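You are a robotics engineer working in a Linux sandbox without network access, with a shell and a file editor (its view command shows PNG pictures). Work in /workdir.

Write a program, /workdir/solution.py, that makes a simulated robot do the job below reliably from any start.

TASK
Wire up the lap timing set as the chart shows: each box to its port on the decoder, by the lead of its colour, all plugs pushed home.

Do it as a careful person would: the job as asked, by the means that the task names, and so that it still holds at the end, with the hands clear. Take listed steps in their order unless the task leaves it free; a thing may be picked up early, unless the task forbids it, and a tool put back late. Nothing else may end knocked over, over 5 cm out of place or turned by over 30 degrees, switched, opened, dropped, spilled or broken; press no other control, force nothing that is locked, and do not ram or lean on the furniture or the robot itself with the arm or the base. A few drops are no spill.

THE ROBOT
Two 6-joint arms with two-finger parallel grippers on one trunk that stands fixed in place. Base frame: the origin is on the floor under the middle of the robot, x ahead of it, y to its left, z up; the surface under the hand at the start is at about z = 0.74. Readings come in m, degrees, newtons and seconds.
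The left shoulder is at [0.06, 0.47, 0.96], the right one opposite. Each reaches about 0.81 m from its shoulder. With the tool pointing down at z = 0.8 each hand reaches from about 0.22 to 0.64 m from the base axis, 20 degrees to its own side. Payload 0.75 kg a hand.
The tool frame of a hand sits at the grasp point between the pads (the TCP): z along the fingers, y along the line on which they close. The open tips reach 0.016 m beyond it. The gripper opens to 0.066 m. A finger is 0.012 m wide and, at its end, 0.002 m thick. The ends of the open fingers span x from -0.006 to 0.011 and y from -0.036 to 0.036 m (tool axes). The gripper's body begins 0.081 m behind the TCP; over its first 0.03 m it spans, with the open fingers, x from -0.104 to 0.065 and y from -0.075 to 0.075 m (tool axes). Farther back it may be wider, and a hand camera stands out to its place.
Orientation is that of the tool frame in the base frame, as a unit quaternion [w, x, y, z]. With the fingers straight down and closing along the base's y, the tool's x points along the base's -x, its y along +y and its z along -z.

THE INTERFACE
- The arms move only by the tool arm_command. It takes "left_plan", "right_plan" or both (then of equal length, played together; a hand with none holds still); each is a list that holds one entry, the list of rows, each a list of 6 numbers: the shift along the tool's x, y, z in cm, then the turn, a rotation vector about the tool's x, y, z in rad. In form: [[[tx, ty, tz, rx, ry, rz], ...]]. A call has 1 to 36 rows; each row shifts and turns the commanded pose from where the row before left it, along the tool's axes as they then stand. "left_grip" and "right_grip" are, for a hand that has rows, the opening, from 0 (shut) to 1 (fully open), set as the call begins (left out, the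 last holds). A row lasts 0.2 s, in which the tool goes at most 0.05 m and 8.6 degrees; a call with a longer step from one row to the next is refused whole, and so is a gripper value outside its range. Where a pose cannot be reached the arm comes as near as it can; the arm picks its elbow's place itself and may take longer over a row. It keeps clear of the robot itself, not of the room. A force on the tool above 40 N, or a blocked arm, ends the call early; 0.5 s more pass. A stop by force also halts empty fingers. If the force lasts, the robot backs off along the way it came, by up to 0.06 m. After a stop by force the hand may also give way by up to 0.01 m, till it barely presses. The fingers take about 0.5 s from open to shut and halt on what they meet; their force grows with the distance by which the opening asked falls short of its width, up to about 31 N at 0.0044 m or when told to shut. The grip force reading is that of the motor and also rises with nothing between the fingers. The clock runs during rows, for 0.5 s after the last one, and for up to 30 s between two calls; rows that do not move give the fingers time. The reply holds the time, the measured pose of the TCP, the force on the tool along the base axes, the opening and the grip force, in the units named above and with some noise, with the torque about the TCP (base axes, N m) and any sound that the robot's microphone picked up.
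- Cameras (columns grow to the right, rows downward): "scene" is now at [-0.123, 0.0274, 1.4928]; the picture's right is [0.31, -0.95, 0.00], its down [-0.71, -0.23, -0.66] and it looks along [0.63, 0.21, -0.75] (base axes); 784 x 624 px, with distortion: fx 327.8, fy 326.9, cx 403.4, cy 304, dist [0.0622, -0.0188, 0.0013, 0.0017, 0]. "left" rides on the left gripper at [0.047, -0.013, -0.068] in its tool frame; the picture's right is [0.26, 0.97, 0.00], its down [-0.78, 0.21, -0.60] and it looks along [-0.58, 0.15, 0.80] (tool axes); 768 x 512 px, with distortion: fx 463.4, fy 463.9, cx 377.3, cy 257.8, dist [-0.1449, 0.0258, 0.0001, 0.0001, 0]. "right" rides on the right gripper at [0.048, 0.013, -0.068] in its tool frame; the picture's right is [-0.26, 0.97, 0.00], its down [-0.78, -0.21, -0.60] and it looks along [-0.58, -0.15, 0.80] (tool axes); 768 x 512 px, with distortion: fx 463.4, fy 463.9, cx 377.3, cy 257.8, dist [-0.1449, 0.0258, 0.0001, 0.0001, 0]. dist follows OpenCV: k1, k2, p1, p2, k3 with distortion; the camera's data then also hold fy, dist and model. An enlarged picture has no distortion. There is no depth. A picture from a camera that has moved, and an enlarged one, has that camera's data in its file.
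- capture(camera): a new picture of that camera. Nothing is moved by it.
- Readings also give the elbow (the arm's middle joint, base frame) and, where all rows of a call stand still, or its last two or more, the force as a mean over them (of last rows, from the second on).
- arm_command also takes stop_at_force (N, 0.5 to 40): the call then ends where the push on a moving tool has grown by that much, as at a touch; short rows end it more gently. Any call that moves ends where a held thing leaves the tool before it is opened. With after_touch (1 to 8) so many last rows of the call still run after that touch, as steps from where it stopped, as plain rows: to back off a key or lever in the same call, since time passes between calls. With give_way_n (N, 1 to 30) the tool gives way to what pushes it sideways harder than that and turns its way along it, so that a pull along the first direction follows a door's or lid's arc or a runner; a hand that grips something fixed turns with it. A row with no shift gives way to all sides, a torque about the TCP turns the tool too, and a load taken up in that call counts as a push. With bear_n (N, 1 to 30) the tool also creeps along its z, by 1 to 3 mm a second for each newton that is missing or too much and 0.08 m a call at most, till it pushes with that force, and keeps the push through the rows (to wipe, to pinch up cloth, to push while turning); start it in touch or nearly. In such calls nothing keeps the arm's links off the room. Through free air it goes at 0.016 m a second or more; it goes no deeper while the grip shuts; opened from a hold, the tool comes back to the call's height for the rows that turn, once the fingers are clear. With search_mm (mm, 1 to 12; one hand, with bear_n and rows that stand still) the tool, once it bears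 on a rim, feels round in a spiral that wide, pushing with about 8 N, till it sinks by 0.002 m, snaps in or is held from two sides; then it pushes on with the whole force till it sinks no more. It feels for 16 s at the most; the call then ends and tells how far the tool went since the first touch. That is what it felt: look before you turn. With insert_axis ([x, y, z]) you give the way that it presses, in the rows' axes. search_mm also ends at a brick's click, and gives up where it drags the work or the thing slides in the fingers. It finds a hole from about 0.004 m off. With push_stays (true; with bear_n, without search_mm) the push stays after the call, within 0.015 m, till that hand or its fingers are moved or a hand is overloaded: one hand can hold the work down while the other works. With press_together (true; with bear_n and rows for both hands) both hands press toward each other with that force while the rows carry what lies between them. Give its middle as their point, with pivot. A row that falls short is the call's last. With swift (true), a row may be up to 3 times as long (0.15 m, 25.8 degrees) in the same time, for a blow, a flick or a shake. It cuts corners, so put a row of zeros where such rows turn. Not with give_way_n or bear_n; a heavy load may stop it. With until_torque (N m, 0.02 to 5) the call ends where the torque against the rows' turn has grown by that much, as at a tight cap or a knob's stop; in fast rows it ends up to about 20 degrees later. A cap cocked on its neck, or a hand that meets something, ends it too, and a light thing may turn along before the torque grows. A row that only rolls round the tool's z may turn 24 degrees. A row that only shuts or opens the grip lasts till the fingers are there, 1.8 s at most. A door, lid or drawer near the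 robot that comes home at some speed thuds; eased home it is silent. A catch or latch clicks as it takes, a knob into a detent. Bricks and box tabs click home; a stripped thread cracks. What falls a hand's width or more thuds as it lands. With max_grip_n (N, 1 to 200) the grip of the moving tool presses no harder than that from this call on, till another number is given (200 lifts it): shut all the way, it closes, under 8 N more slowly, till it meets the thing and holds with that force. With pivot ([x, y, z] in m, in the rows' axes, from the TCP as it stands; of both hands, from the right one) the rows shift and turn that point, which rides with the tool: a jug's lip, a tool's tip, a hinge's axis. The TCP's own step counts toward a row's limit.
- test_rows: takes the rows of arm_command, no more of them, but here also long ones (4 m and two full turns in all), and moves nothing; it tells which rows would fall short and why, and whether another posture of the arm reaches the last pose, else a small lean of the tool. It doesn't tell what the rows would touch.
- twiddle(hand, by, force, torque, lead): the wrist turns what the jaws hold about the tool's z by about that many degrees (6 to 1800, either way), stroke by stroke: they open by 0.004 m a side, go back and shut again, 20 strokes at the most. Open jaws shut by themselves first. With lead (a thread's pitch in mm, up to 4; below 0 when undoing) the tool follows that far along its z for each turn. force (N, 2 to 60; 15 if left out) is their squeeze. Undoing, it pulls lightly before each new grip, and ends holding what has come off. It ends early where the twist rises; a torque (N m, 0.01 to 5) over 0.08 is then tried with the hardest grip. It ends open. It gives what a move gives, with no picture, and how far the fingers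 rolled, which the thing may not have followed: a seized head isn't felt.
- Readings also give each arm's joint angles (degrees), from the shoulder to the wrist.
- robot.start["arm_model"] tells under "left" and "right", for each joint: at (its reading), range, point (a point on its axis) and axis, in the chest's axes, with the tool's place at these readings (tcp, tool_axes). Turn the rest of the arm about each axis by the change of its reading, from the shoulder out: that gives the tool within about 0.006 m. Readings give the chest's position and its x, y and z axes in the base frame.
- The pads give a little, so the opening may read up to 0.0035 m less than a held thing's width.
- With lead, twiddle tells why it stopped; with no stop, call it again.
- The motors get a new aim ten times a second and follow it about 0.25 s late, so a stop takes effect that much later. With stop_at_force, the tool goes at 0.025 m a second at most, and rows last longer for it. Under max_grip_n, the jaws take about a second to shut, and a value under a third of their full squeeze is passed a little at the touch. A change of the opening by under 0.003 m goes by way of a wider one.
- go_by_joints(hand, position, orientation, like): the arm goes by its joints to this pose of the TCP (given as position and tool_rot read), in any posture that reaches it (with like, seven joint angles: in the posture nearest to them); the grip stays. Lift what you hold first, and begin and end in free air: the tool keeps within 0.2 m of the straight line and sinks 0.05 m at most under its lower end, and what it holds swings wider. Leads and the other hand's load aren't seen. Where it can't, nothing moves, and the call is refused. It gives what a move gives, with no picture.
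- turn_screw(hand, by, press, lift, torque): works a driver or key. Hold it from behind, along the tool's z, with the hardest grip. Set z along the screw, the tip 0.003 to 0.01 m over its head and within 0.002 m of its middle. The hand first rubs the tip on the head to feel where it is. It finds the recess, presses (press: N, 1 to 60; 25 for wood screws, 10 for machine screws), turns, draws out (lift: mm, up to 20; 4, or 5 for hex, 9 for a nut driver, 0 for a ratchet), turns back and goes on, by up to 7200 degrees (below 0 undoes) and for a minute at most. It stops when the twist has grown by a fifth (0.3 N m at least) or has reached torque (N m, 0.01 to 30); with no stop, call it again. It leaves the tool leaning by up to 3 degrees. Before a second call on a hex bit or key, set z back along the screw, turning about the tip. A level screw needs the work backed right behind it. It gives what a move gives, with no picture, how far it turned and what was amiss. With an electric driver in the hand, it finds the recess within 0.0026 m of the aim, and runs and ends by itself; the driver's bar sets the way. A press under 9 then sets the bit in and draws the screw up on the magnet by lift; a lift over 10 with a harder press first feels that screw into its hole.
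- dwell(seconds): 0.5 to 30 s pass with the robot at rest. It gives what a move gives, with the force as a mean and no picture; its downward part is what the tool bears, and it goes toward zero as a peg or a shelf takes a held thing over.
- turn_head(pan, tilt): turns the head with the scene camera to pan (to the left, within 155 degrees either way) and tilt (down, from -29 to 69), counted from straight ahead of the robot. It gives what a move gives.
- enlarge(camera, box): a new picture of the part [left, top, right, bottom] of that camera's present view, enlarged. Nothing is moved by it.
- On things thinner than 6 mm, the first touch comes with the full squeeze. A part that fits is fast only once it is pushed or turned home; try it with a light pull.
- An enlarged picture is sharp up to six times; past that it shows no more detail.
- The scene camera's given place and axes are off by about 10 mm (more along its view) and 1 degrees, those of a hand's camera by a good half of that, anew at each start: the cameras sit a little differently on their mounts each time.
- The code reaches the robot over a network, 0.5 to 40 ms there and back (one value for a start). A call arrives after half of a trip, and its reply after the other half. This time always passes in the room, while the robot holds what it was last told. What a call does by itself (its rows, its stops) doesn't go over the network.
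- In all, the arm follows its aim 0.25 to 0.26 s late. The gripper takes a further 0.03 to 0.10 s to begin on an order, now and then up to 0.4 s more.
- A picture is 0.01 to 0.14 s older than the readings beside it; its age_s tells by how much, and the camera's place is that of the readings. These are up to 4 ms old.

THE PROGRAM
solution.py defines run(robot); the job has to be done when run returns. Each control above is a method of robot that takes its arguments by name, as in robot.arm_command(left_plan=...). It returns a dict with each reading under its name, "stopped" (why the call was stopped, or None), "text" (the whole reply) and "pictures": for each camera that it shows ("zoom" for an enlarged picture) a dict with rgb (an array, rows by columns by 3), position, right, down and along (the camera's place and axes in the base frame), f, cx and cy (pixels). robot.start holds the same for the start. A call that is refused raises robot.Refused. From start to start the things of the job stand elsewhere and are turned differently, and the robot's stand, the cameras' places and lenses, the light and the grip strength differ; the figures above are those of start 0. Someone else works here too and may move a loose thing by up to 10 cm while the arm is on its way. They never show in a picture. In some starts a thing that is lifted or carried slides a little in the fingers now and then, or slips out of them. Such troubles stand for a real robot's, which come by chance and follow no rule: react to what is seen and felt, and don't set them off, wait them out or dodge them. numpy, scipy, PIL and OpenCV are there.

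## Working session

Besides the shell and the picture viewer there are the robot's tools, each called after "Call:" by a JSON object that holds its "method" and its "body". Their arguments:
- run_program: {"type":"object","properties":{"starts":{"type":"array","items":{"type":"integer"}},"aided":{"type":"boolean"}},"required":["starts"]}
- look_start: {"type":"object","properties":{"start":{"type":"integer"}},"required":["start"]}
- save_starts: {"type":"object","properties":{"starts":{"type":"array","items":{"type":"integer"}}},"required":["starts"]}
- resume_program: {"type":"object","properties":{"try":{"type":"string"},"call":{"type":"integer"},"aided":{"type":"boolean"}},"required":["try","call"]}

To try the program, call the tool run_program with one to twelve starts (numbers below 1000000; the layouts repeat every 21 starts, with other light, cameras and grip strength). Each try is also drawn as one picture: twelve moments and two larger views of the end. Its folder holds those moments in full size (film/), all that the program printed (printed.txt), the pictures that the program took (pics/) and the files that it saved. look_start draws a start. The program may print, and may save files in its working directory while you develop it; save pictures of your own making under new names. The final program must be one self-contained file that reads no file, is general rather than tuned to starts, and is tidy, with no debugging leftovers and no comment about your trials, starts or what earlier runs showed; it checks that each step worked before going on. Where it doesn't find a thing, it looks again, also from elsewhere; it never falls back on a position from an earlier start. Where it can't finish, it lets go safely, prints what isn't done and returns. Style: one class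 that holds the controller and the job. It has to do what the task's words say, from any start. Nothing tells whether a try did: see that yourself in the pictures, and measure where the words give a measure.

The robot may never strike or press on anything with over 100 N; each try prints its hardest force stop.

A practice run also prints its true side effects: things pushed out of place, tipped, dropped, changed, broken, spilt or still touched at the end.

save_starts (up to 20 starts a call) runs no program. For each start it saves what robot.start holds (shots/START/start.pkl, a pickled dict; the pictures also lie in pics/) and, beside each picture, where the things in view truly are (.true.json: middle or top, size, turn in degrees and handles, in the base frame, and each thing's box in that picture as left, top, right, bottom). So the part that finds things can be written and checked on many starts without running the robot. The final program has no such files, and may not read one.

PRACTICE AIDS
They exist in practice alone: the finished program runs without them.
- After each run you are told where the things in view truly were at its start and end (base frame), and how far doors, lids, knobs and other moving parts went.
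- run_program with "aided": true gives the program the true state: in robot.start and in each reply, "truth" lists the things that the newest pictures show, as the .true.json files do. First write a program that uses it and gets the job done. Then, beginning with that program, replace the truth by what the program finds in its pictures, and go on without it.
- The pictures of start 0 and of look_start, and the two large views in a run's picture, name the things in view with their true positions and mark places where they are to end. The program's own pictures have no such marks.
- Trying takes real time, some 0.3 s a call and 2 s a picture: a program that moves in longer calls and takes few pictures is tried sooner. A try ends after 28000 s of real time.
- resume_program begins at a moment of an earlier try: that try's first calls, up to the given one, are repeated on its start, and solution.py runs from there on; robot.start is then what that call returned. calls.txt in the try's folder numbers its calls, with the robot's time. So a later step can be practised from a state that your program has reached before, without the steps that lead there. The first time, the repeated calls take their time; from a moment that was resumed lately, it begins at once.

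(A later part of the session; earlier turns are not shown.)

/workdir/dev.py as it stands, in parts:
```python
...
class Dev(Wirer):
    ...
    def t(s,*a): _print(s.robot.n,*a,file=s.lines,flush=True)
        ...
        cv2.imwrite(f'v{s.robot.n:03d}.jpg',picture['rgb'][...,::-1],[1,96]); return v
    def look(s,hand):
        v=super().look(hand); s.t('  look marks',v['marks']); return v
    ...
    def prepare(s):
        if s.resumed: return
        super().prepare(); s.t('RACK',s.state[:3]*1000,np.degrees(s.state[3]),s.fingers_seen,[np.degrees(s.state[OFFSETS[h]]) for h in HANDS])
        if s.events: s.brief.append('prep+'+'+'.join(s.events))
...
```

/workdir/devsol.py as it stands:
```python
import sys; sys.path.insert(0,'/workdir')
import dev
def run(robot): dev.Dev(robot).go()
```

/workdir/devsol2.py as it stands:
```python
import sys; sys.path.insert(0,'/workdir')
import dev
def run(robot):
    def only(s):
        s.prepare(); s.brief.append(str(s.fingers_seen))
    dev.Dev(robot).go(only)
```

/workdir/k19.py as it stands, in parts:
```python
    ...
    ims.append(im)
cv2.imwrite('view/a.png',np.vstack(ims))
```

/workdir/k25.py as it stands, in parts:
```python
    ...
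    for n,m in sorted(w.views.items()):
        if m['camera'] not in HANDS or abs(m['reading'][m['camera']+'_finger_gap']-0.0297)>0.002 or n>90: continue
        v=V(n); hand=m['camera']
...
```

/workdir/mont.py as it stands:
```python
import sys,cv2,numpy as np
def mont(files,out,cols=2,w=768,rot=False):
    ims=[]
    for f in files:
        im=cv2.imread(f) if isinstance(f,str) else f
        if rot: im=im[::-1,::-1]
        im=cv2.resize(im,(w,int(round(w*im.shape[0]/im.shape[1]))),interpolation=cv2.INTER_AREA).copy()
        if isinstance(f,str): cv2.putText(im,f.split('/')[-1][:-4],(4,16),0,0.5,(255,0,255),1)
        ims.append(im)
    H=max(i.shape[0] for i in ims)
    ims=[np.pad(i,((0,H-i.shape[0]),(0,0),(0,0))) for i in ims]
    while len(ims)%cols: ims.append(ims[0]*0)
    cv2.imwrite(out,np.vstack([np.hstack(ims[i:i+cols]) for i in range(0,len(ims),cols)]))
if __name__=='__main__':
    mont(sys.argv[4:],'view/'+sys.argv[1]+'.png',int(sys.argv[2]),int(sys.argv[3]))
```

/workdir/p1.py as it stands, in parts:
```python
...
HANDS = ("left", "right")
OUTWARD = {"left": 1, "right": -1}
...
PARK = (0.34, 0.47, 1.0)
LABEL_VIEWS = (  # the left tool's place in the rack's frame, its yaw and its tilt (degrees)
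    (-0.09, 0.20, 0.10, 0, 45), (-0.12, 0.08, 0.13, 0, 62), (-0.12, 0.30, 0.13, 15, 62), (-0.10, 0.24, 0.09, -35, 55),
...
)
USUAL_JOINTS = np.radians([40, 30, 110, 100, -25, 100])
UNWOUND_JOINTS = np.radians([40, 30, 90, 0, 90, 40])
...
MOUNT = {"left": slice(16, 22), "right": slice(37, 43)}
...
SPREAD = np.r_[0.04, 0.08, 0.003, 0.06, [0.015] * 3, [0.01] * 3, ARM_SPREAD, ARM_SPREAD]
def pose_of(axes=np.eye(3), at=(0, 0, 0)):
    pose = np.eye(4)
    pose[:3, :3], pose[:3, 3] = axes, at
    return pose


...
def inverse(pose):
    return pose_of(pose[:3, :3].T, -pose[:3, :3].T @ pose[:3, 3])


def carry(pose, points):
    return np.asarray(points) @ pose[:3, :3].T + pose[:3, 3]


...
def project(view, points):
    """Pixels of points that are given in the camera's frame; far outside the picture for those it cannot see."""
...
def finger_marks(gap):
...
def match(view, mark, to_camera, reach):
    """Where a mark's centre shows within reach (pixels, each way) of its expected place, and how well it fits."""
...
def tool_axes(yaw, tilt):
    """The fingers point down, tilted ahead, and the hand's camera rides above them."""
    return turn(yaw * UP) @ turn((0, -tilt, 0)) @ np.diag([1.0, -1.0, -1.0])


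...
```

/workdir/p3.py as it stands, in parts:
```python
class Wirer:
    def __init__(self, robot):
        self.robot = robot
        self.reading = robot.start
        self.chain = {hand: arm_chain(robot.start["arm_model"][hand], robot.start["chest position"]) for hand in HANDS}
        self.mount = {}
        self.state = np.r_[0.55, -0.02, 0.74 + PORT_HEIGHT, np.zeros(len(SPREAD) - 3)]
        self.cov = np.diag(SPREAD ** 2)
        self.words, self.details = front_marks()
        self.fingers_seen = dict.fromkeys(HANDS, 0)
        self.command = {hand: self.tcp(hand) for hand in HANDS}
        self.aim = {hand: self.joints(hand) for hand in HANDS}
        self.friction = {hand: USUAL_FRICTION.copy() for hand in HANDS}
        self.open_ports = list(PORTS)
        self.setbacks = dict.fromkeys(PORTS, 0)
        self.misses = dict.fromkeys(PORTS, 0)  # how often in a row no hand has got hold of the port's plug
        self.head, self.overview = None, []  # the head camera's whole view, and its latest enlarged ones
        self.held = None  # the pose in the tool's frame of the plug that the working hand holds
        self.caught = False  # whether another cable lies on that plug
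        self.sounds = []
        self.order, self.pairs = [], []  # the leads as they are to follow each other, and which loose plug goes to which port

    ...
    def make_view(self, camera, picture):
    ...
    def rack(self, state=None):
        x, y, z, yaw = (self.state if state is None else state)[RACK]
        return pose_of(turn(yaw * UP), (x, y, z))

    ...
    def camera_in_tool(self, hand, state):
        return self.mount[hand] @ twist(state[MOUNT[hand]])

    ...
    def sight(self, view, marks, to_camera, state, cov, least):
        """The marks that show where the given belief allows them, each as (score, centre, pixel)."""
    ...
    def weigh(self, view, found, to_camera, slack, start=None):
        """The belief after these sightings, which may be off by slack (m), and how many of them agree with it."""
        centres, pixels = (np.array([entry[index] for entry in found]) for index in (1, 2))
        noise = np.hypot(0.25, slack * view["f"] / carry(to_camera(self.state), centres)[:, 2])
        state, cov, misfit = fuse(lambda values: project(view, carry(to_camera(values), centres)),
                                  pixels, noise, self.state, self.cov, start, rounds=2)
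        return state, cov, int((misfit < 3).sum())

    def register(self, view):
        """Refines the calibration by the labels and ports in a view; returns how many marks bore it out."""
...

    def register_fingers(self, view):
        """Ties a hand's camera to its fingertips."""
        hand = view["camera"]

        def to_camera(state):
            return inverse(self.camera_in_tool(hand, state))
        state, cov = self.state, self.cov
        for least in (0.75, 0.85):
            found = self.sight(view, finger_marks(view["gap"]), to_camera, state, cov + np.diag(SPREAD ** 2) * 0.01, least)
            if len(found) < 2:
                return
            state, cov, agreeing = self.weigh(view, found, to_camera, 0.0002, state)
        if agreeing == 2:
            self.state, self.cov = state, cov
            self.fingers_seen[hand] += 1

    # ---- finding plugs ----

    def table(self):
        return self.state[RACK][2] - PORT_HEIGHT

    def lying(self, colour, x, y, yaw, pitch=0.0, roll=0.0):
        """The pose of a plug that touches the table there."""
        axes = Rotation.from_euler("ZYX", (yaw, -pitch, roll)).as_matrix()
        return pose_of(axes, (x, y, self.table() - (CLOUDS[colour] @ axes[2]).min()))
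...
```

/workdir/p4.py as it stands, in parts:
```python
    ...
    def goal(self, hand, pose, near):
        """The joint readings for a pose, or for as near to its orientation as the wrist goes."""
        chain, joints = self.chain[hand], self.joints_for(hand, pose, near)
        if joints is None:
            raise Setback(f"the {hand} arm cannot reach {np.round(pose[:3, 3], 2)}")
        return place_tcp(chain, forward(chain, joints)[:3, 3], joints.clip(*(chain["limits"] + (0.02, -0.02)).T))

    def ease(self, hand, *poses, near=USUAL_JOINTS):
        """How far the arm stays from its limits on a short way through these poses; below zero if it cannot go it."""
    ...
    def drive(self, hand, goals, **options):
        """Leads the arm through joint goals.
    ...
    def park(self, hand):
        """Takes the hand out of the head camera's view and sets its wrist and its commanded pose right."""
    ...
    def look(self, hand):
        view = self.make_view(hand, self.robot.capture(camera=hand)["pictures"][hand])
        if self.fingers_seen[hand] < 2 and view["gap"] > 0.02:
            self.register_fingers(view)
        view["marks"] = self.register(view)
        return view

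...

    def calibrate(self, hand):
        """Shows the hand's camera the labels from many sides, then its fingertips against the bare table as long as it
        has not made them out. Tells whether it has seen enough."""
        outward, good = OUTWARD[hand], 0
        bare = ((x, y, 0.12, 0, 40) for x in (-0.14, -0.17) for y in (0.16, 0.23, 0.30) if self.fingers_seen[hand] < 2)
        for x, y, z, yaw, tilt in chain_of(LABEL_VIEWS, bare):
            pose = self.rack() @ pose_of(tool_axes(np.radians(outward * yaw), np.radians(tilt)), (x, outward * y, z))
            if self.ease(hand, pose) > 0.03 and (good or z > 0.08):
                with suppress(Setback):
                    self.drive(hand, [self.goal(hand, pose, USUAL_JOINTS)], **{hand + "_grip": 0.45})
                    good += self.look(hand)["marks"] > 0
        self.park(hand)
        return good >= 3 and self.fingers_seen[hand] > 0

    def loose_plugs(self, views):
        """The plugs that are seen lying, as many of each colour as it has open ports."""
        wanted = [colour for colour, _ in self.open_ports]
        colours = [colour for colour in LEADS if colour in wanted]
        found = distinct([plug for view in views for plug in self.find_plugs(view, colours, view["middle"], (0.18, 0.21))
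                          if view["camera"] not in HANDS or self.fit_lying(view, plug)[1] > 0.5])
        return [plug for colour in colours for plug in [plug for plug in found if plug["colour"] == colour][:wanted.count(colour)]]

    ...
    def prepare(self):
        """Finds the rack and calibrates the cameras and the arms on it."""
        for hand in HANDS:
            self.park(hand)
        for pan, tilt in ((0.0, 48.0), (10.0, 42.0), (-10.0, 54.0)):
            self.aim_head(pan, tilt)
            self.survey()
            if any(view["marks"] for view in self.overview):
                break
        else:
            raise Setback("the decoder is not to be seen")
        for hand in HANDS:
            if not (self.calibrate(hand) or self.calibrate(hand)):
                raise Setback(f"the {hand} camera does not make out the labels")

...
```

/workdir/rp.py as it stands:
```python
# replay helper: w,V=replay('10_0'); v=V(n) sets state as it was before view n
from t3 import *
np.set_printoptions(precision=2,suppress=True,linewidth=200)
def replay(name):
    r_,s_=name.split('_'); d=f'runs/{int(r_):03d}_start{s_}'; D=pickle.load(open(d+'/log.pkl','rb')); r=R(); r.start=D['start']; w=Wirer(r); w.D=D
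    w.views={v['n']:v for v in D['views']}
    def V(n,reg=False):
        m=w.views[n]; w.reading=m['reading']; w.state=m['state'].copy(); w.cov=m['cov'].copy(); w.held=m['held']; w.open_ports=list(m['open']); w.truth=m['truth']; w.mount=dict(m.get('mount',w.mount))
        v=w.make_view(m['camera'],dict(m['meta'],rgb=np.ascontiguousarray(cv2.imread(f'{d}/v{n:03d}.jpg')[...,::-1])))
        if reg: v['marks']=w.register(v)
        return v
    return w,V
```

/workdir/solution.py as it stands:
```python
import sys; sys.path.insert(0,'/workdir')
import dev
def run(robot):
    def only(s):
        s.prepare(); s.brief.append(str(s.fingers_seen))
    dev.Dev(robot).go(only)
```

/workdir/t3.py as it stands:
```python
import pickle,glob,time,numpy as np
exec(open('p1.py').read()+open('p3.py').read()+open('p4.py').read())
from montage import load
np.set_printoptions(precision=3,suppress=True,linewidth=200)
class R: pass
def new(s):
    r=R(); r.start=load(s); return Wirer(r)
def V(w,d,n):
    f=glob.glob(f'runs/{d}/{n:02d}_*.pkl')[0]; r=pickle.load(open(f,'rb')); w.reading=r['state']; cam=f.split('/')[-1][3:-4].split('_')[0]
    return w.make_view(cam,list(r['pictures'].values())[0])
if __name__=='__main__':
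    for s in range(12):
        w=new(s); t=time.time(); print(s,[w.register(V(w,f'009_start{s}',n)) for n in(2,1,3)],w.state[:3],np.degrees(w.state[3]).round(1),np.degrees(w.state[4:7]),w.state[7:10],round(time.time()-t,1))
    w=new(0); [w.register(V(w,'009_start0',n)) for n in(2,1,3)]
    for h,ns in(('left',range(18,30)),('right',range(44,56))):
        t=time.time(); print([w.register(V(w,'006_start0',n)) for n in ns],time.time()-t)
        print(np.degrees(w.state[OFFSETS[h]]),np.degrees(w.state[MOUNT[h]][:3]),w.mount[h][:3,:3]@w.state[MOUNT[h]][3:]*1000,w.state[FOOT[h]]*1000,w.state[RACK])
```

```bash
cd /workdir && cat > k26.py <<'E'
import sys
from rp import *
ims=[]
for name in sys.argv[1:]:
    w,V=replay(name)
    for hand in HANDS:
        ns=[n for n,m in sorted(w.views.items()) if m['camera']==hand and abs(m['reading'][hand+'_finger_gap']-0.0297)<0.002 and n<90]
        vs=[V(n) for n in ns]
        w.state=w.D['state'].copy(); cov=np.diag(SPREAD**2)*0.05
        tc=lambda st: inverse(w.camera_in_tool(hand,st))
        def see(v): return [match(v,m,tc(w.state),np.array([16,16])) for m in finger_marks(v['gap'])]
        S=[see(v) for v in vs]
        best=[max((s[i] for s in S),key=lambda e:e[1]) for i in (0,1)]
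        out=''
        for q in (60,80,100):
            c=dict(vs[0],grey=np.percentile([v['grey'] for v in vs[:6]],q,axis=0).astype(np.float32))
            f=see(c); out+=' | '+' '.join('%.2f %s'%(e[1],np.round(e[0]-b[0],1)) for e,b in zip(f,best))
            if q==80: ims.append(cv2.cvtColor(np.clip(np.exp(c['grey'])*70,0,255).astype(np.uint8)[60:260,220:540],cv2.COLOR_GRAY2BGR))
        print(name,hand[0],'best %.2f %.2f'%(best[0][1],best[1][1]),'fin',*[np.round(b[0]-project(vs[0],carry(tc(w.state),m['centre']))) for b,m in zip(best,finger_marks(vs[0]['gap']))],out)
from mont import mont
mont(ims[:12],'view/a.png',4,320)
E
python3 k26.py 26_27 26_19 26_17 26_13 25_14 25_15 25_16 25_18 25_20 25_24 20_4 20_5 20_8 20_10 20_11 20_12
```

```text
26_27 l best 0.99 0.99 fin [ 2. -7.] [ 0. -3.]  | 0.92 [-0.9  1.7] 0.76 [-1.1  5.8] | 0.95 [-0.3  0.4] 0.94 [-0.2  1.1] | 0.96 [-0.   0.3] 0.98 [-0.1  0.2]
26_27 r best 0.99 0.99 fin [-0. -0.] [-1. -3.]  | 0.90 [0.7 4.4] 0.84 [2.2 4.3] | 0.98 [0.  0.3] 0.88 [1.3 1.8] | 0.98 [0.1 0.1] 0.95 [0.5 0.3]
26_19 l best 0.98 0.99 fin [ 1. -2.] [-0. -0.]  | 0.90 [-0.4  1.8] 0.85 [-0.9  4.4] | 0.96 [-0.1  0.8] 0.98 [-0.1  0. ] | 0.98 [ 0.7 -0.3] 0.98 [-0.1 -0. ]
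26_19 r best 0.98 0.98 fin [-0. -0.] [-1. -2.]  | 0.82 [0.2 1.8] 0.90 [0.8 2. ] | 0.97 [0.  0.7] 0.93 [0.3 0.8] | 0.98 [0.1 0. ] 0.96 [-0.1  0.1]
26_17 l best 0.99 0.99 fin [ 1. -0.] [-0. -0.]  | 0.90 [-0.8  0.9] 0.74 [-0.4  4.4] | 0.93 [-0.3  0.6] 0.84 [-0.1  1.2] | 0.98 [0.  0.1] 0.98 [-0.1  0. ]
26_17 r best 0.99 1.00 fin [-0.  0.] [-0. -1.]  | 0.88 [0.2 1.1] 0.75 [ 4.3 13.6] | 0.97 [0.1 0.7] 0.84 [2.2 5.5] | 0.98 [0.2 0.4] 0.88 [1.2 1.7]
26_13 l best 0.98 0.99 fin [-0. -0.] [0. 0.]  | 0.90 [-1.5  3.1] 0.80 [-1.2  5.4] | 0.93 [-0.9  1. ] 0.95 [-0.3  1. ] | 0.97 [-0.  -0.3] 0.98 [-0.   0.4]
26_13 r best 0.98 0.99 fin [-0.  0.] [-0. -1.]  | 0.93 [0.7 2.7] 0.94 [0.6 0.6] | 0.97 [0.  0.1] 0.99 [-0.2 -0.1] | 0.97 [-0.1 -0.1] 0.99 [-0.6 -0.7]
25_14 l best 0.99 0.99 fin [ 1. -2.] [-0. -1.]  | 0.98 [-0.1  0.1] 0.87 [-0.9  3.4] | 0.99 [-0.   0.1] 0.98 [-0.2  0.2] | 0.99 [ 0.1 -0. ] 0.98 [-0.3  0.7]
25_14 r best 0.98 0.99 fin [-0. -0.] [-0. -1.]  | 0.94 [0.3 2.2] 0.96 [0.4 0.5] | 0.97 [-0.   0.2] 0.99 [-0.1 -0. ] | 0.97 [0.  0.1] 0.99 [-0.2 -0. ]
25_15 l best 0.99 0.98 fin [ 0. -1.] [1. 0.]  | 0.97 [ 0.1 -0. ] 0.90 [-0.2  1.2] | 0.97 [-0.4  0.2] 0.97 [-0.1 -0.1] | 0.99 [ 0.2 -0.6] 0.97 [-0.1 -0.7]
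25_15 r best 0.98 0.99 fin [-0.  0.] [-0. -1.]  | 0.95 [0.2 1. ] 0.97 [0.1 0.2] | 0.97 [0.1 0.2] 0.98 [-0.1  0. ] | 0.97 [0. 0.] 0.99 [-0.2 -0.5]
25_16 l best 0.99 0.99 fin [ 1. -0.] [ 0. -0.]  | 0.97 [-0.1  0.4] 0.87 [-0.8  4.6] | 0.98 [-0.1  0.2] 0.98 [-0.1  0.1] | 0.98 [0.  0.1] 0.98 [-0.1  0.1]
25_16 r best 0.97 0.98 fin [-0.  1.] [ 1. -1.]  | 0.84 [0.4 2.1] 0.82 [2.2 6.7] | 0.96 [0.2 0.4] 0.96 [0.2 0.4] | 0.96 [0.4 0.4] 0.96 [0.  0.3]
25_18 l best 0.99 0.99 fin [-0. -0.] [-0. -0.]  | 0.97 [-0.1  0.2] 0.85 [-0.8  3.7] | 0.97 [-0.1  0.2] 0.99 [-0.1  0.1] | 0.97 [ 0.1 -0.2] 0.98 [-0.1  0. ]
25_18 r best 0.98 0.99 fin [ 1. -1.] [-1. -2.]  | 0.93 [0.5 2.2] 0.94 [0.7 0.9] | 0.98 [0.1 0.2] 0.99 [-0.   0.1] | 0.98 [0.1 0. ] 0.99 [-0.1  0. ]
25_20 l best 0.99 0.98 fin [ 2. -2.] [-0. -1.]  | 0.93 [-0.7  0.9] 0.82 [-0.4  3. ] | 0.94 [-0.6  0.7] 0.98 [-0. -0.] | 0.98 [-0.1 -0.2] 0.98 [-0.1 -0. ]
25_20 r best 0.99 0.99 fin [-0.  0.] [-0. -1.]  | 0.89 [0.2 2. ] 0.96 [0.1 0.5] | 0.98 [0.1 0.1] 0.99 [-0.2 -0. ] | 0.98 [0.  0.1] 0.99 [-0.7 -0.6]
25_24 l best 0.99 0.99 fin [ 1. -2.] [-0.  0.]  | 0.98 [-0.1  0. ] 0.97 [-0.3  0.7] | 0.99 [-0.1 -0. ] 0.99 [-0.1  0. ] | 0.99 [ 0.1 -0. ] 0.98 [-0.1 -0. ]
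25_24 r best 0.98 0.99 fin [ 1. -1.] [-1. -1.]  | 0.97 [0.2 0.7] 0.98 [0.3 0.2] | 0.98 [0.2 0.1] 0.99 [-0.1 -0. ] | 0.97 [0.2 0.1] 0.99 [-0.2 -0. ]
20_4 l best 1.00 0.99 fin [ 1. -0.] [0. 0.]  | 0.99 [ 0. -0.] 0.99 [-0.  0.] | 1.00 [ 0. -0.] 0.99 [-0.1 -0. ] | 0.99 [ 0.2 -0. ] 0.98 [-0.1  0.1]
20_4 r best 0.99 0.99 fin [-1.  0.] [-0. -1.]  | 0.97 [0.  0.5] 0.98 [0.  0.1] | 0.98 [-0.  0.] 0.99 [-0.2 -0.1] | 0.98 [-0.1 -0. ] 0.99 [-0.2 -0.1]
20_5 l best 0.99 0.99 fin [ 1. -0.] [ 0. -0.]  | 0.99 [-0.1 -0. ] 0.94 [-0.2  1.3] | 0.99 [-0. -0.] 0.99 [-0.  0.] | 0.99 [ 0.1 -0. ] 0.99 [-0.1 -0. ]
20_5 r best 0.99 0.99 fin [0. 0.] [ 0. -1.]  | 0.84 [0.8 4.6] 0.88 [0.6 1. ] | 0.98 [0. 0.] 0.99 [-0.1  0. ] | 0.98 [ 0.1 -0.1] 0.99 [-0.1 -0. ]
20_8 l best 0.99 0.99 fin [1. 0.] [-0. -1.]  | 0.94 [-0.5  1.1] 0.86 [-0.6  2.4] | 0.99 [0.  0.1] 0.98 [-0.  0.] | 0.98 [0.  0.1] 0.98 [-0.1  0. ]
20_8 r best 0.98 0.99 fin [ 0. -1.] [-1. -2.]  | 0.94 [0.6 2.1] 0.91 [0.7 0.8] | 0.98 [ 0.1 -0. ] 0.96 [0.4 0.4] | 0.98 [ 0. -0.] 0.99 [-0.1 -0.1]
20_10 l best 0.99 0.99 fin [ 1. -2.] [ 1. -1.]  | 0.95 [-0.1  0.1] 0.85 [-0.8  3.7] | 0.97 [-0.1  0.1] 0.92 [-0.4  2. ] | 0.99 [ 0.1 -0.1] 0.97 [ 0.1 -0.1]
20_10 r best 0.99 0.99 fin [ 1. -1.] [-0. -1.]  | 0.87 [0.4 2. ] 0.85 [0.9 1.5] | 0.98 [ 0.1 -0.1] 0.99 [-0.6 -0.5] | 0.98 [ 0.1 -0.1] 0.99 [-0.6 -0.5]
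20_11 l best 0.99 0.99 fin [ 2. -2.] [ 0. -0.]  | 0.95 [-0.6  0.8] 0.94 [0.  0.8] | 0.97 [-0.5  0.7] 0.98 [-0.   0.2] | 0.99 [0.1 0. ] 0.98 [-0.1  0. ]
20_11 r best 0.98 0.99 fin [-1.  0.] [-0. -1.]  | 0.96 [0.4 0.7] 0.97 [-0.   0.2] | 0.98 [ 0.2 -0. ] 0.99 [-0.7 -0.7] | 0.97 [ 0.1 -0.1] 0.99 [-0.8 -0.7]
20_12 l best 0.99 0.99 fin [ 1. -1.] [-0. -1.]  | 0.98 [-0.   0.1] 0.92 [-0.4  1.8] | 0.99 [-0. -0.] 0.98 [-0.  -0.1] | 0.99 [ 0.1 -0.4] 0.98 [-0.1  0.2]
20_12 r best 0.99 0.98 fin [ 2. -1.] [ 0. -1.]  | 0.97 [-2.2  1.6] 0.96 [-0.   0.3] | 0.98 [-2.1  1.1] 0.98 [-0.2 -0. ] | 0.98 [-2.3  1. ] 0.99 [-0.9 -0.7]
```

```bash
cd /workdir && python3 - <<'E'
s=open('p4.py').read()
old=s[s.index('    def calibrate(self, hand):'):s.index('    def loose_plugs(self, views):')]
new='''    def calibrate(self, hand):
        """Shows the hand's camera the labels from many sides, and its own fingertips; tells whether it has seen enough."""
        outward, views = OUTWARD[hand], []
        for x, y, z, yaw, tilt in VIEWPOINTS:
            pose = self.rack() @ pose_of(tool_axes(np.radians(outward * yaw), np.radians(tilt)), (x, outward * y, z))
            if self.ease(hand, pose) > 0.03 and (z > 0.08 or any(view["marks"] for view in views)):
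                with suppress(Setback):
                    self.drive(hand, [self.goal(hand, pose, USUAL_JOINTS)], **{hand + "_grip": 0.45})
                    views.append(self.look(hand))
        self.park(hand)
        return sum(view["marks"] > 0 for view in views) >= 3 and self.register_fingers(hand, views)

'''
s=s.replace(old,new)
s=s.replace('''        if self.fingers_seen[hand] < 2 and view["gap"] > 0.02:
            self.register_fingers(view)
''','')
s=s.replace('''camera does not make out the labels")''','''camera does not make out the labels or the fingertips")''')
open('p4.py','w').write(s)
s=open('p3.py').read()
old=s[s.index('    def register_fingers(self, view):'):s.index('    # ---- finding plugs')]
new='''    def register_fingers(self, hand, views):
        """Ties a hand's camera to its fingertips; tells whether it has made them out.

        They stand still in all the views, so each pixel at its brightest shows them against a light ground."""
        view = dict(views[-1], grey=np.max([view["grey"] for view in views], axis=0))
        marks = finger_marks(np.median([view["gap"] for view in views]))

        def to_camera(state):
            return inverse(self.camera_in_tool(hand, state))
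        state, cov = self.state, self.cov
        for least in (0.75, 0.85):
            found = self.sight(view, marks, to_camera, state, cov + np.diag(SPREAD ** 2) * 0.01, least)
            if len(found) < 2:
                return False
            state, cov, agreeing = self.weigh(view, found, to_camera, 0.00015, state)
        if agreeing == 2:
            self.state, self.cov = state, cov
        return agreeing == 2

'''
s=s.replace(old,new).replace('        self.fingers_seen = dict.fromkeys(HANDS, 0)\n','')
open('p3.py','w').write(s)
s=open('p1.py').read()
old=s[s.index('LABEL_VIEWS = ('):s.index('USUAL_JOINTS = ')]
s=s.replace(old,'''VIEWPOINTS = (  # for the calibration: the left tool's place in the rack's frame, its yaw and its tilt (degrees)
    (-0.09, 0.20, 0.10, 0, 45), (-0.12, 0.08, 0.13, 0, 62), (-0.12, 0.30, 0.13, 15, 62), (-0.10, 0.24, 0.09, -35, 55),
    (-0.10, 0.16, 0.09, 20, 50), (-0.06, 0.34, 0.05, 10, 42), (-0.06, 0.10, 0.05, -10, 42), (-0.14, 0.16, 0.12, 0, 40),
    (-0.14, 0.26, 0.12, 0, 40),
)
''')
open('p1.py','w').write(s)
s=open('dev.py').read()
s=s.replace("s.fingers_seen,","")
s=s.replace("    def look(s,hand):","    def register_fingers(s,hand,views):\n        b=s.state.copy(); r=super().register_fingers(hand,views); s.t('FINGERS',hand,r,(s.state-b)[MOUNT[hand]]*1000)\n        if not r: s.events.append('nofingers')\n        return r\n    def look(s,hand):")
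open('dev.py','w').write(s)
E
sed -i 's/; s.brief.append(str(s.fingers_seen))//' devsol2.py
cat > k27.py <<'E'
# replay the calibration on logged views with the new order, compare with the logged final state
import sys
from rp import *
for name in sys.argv[1:]:
    w,V=replay(name); D=w.D
    first=min(n for n,m in w.views.items() if m['camera'] in HANDS)
    V(first); r_,s_=name.split('_'); d=f'runs/{int(r_):03d}_start{s_}'
    w.state=w.views[first]['state'].copy(); w.cov=w.views[first]['cov'].copy(); w.mount={}
    for hand in HANDS:
        ns=[n for n,m in sorted(w.views.items()) if m['camera']==hand and abs(m['reading'][hand+'_finger_gap']-0.0297)<0.002 and n<60][:9]
        vs=[]
        for n in ns:
            m=w.views[n]; w.reading=m['reading']
            v=w.make_view(hand,dict(m['meta'],rgb=np.ascontiguousarray(cv2.imread(f'{d}/v{n:03d}.jpg')[...,::-1]))); v['marks']=w.register(v); vs.append(v)
        view = dict(vs[-1], grey=np.max([v["grey"] for v in vs], axis=0)); marks=finger_marks(np.median([v['gap'] for v in vs]))
        tc=lambda st: inverse(w.camera_in_tool(hand,st))
        ok=w.register_fingers(hand,vs)
        res=[match(view,m,tc(w.state),np.array([8,8])) for m in marks]
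        tip=np.array([0.003,0,0.016])
        print(name,hand[0],ok,[v['marks'] for v in vs],*['%.2f %s'%(e[1],np.round(e[0]-project(view,carry(tc(w.state),m['centre'])),1)) for e,m in zip(res,marks)],'tip diff mm',(carry(tc(w.state),tip)-carry(tc(D['state']),tip))*1000, 'rot',np.degrees((w.state-D['state'])[MOUNT[hand]][:3]))
E
python3 k27.py 26_27 26_19 26_17 26_13 25_14 25_15 25_16 25_18 25_20 25_24 20_4 20_5 20_8 20_10 20_11 20_12
```

```text
26_27 l True [22, 22, 3, 16, 19, 11, 21, 20, 15] 0.96 [ 0.4 -0. ] 0.97 [-0.4 -0.2] tip diff mm [ 0.26 -0.82  0.05] rot [ 0.1   0.7  -0.92]
26_27 r True [27, 19, 11, 23, 13, 23, 20] 0.98 [0.2 0.3] 0.98 [-0.1 -1. ] tip diff mm [-0.16 -0.32  0.35] rot [ 0.05 -0.3   0.37]
26_19 l True [27, 27, 4, 22, 11, 23, 21, 14] 0.95 [ 0.8 -0.9] 0.97 [-0.5 -0. ] tip diff mm [ 0.17 -0.22  0.14] rot [-0.02  0.37 -0.4 ]
26_19 r True [26, 21, 11, 21, 16, 23] 0.98 [0.  0.2] 0.96 [-0.1 -0.2] tip diff mm [-0.09 -0.24  0.28] rot [ 0.04 -0.13  0.19]
26_17 l True [20, 20, 4, 17, 11, 22, 21, 15] 0.99 [ 0.8 -0.6] 0.98 [-0.5 -0.2] tip diff mm [ 0.06 -0.03  0.05] rot [-0.01  0.03  0.03]
26_17 r True [23, 17, 9, 12, 16, 24, 20, 15] 0.98 [-0.3  0.5] 0.99 [-0.2 -0.8] tip diff mm [ 0.02  0.02 -0.04] rot [0.   0.01 0.03]
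26_13 l True [19, 25, 0, 23, 20, 10, 21, 20, 12] 0.97 [-0.2 -0.7] 0.98 [0.1 0.8] tip diff mm [-0.01  0.06 -0.26] rot [ 0.03 -0.06  0.07]
26_13 r True [20, 31, 19, 30, 24, 17, 21] 0.97 [-0.2  0.7] 0.96 [ 0.2 -0.5] tip diff mm [-0.09 -0.24  0.18] rot [-0.04 -0.08  0.1 ]
25_14 l True [21, 28, 5, 29, 23, 11, 21] 0.99 [ 0.2 -0.4] 0.98 [-0.4  0.1] tip diff mm [ 0.12 -0.24  0.38] rot [ 0.    0.12 -0.29]
25_14 r True [23, 31, 18, 24, 15, 23] 0.97 [-0.3  0.6] 0.99 [0.6 0. ] tip diff mm [-0.05 -0.19  0.45] rot [ 0.02 -0.   -0.05]
25_15 l True [26, 29, 4, 25, 22, 11, 23] 0.99 [ 0.1 -0. ] 0.97 [0.2 0.3] tip diff mm [ 0.1  -0.13 -0.24] rot [ 0.03 -0.15 -0.  ]
25_15 r True [26, 31, 19, 35, 23, 17, 24] 0.97 [-0.1  0.9] 0.99 [ 0.3 -0.4] tip diff mm [-0.12 -0.22  0.32] rot [ 0.07 -0.21  0.11]
25_16 l True [23, 29, 5, 25, 10, 22] 0.98 [0.2 0.2] 0.98 [-0.2  0. ] tip diff mm [ 0.11 -0.1   0.11] rot [-0.21  0.31 -0.14]
25_16 r True [17, 22, 9, 19, 13, 21] 0.96 [-0.   1.1] 0.96 [ 0.4 -0.8] tip diff mm [ 0.01  0.06 -0.06] rot [-0.01 -0.09  0.11]
25_18 l True [20, 28, 4, 19, 11, 22] 0.97 [-0.5 -0.3] 0.98 [-0.1  0.1] tip diff mm [-0.01 -0.09  0.26] rot [ 0.02  0.03 -0.05]
25_18 r True [24, 30, 16, 33, 22, 15, 22] 0.98 [0.7 0.5] 0.99 [ 0.2 -1.1] tip diff mm [-0.1  -0.35  0.85] rot [ 0.15 -0.   -0.16]
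25_20 l True [19, 30, 3, 22, 11, 23] 0.98 [ 0.7 -0.2] 0.98 [-0.5  0.2] tip diff mm [ 0.14 -0.31  0.4 ] rot [-0.15  0.35 -0.39]
25_20 r True [22, 25, 11, 20, 15, 21] 0.98 [-0.2  1. ] 0.99 [ 0.5 -1. ] tip diff mm [-0.13 -0.26  0.75] rot [ 0.1  -0.15  0.19]
25_24 l True [22, 37, 17, 29, 25, 11, 20] 0.99 [ 0.2 -0.3] 0.98 [-0.6  0.7] tip diff mm [ 0.04 -0.19  0.18] rot [-0.03  0.07 -0.28]
25_24 r True [25, 32, 22, 33, 24, 17, 23] 0.97 [0.3 0.6] 0.99 [ 0.1 -0.4] tip diff mm [-0.01 -0.36  1.2 ] rot [-0.07  0.05 -0.11]
20_4 l True [25, 37, 19, 33, 25, 11, 21] 0.99 [0.3 0.3] 0.98 [-0.2  0.1] tip diff mm [ 0.11 -0.06  0.31] rot [ 0.1  -0.17 -0.1 ]
20_4 r True [21, 35, 19, 24, 17, 23] 0.98 [-0.2  0.7] 0.99 [ 0.3 -0.9] tip diff mm [-0.18 -0.1  -0.04] rot [ 0.09  0.07 -0.04]
20_5 l True [21, 36, 16, 25, 11, 21] 0.99 [0.2 0. ] 0.99 [-0.   0.2] tip diff mm [ 0.05 -0.1   0.4 ] rot [ 0.19 -0.4   0.12]
20_5 r True [18, 25, 11, 29, 23, 15, 23] 0.98 [0.  0.3] 0.99 [ 0.3 -0.9] tip diff mm [-0.06 -0.16  0.44] rot [ 0.2  -0.27  0.08]
20_8 l True [21, 30, 5, 23, 11, 22] 0.98 [0.2 0.2] 0.98 [-0.1 -0.2] tip diff mm [ 0.02 -0.18  0.65] rot [-0.15 -0.02  0.05]
20_8 r True [27, 34, 21, 26, 17, 23] 0.98 [0.3 0.5] 0.99 [ 0.1 -0.3] tip diff mm [-0.18 -0.46  0.94] rot [-0.14 -0.42  0.37]
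20_10 l True [20, 28, 4, 31, 25, 11, 22] 0.99 [ 0.2 -0.2] 0.97 [0.1 0.3] tip diff mm [ 0.16 -0.3  -0.  ] rot [-0.07 -0.01 -0.07]
20_10 r True [20, 27, 11, 30, 21, 16, 25] 0.98 [0.2 0.1] 0.99 [-0.2 -0.5] tip diff mm [-0.03 -0.46  0.91] rot [-0.14 -0.32  0.3 ]
20_11 l True [24, 33, 8, 26, 11, 23] 0.99 [-0.1 -0.3] 0.98 [-0.1  0.6] tip diff mm [ 0.25 -0.38  0.7 ] rot [ 0.01  0.15 -0.26]
20_11 r True [23, 31, 18, 31, 22, 15, 22] 0.97 [-0.3  1.2] 0.99 [-0.2 -0.6] tip diff mm [-0.19 -0.25  0.09] rot [ 0.03 -0.16  0.02]
20_12 l True [22, 31, 5, 24, 23, 10, 25] 0.99 [ 0.8 -0.5] 0.98 [-0.5  0. ] tip diff mm [ 0.08 -0.29  0.6 ] rot [-0.06 -0.02 -0.18]
20_12 r True [19, 31, 11, 24, 14, 23] 0.98 [0.2 0.9] 0.99 [-0.2 -1.6] tip diff mm [-0.07 -0.1   0.3 ] rot [ 0.05 -0.08 -0.03]
```

```bash
cd /workdir && cp devsol.py solution.py
```

```text
(no output)
```

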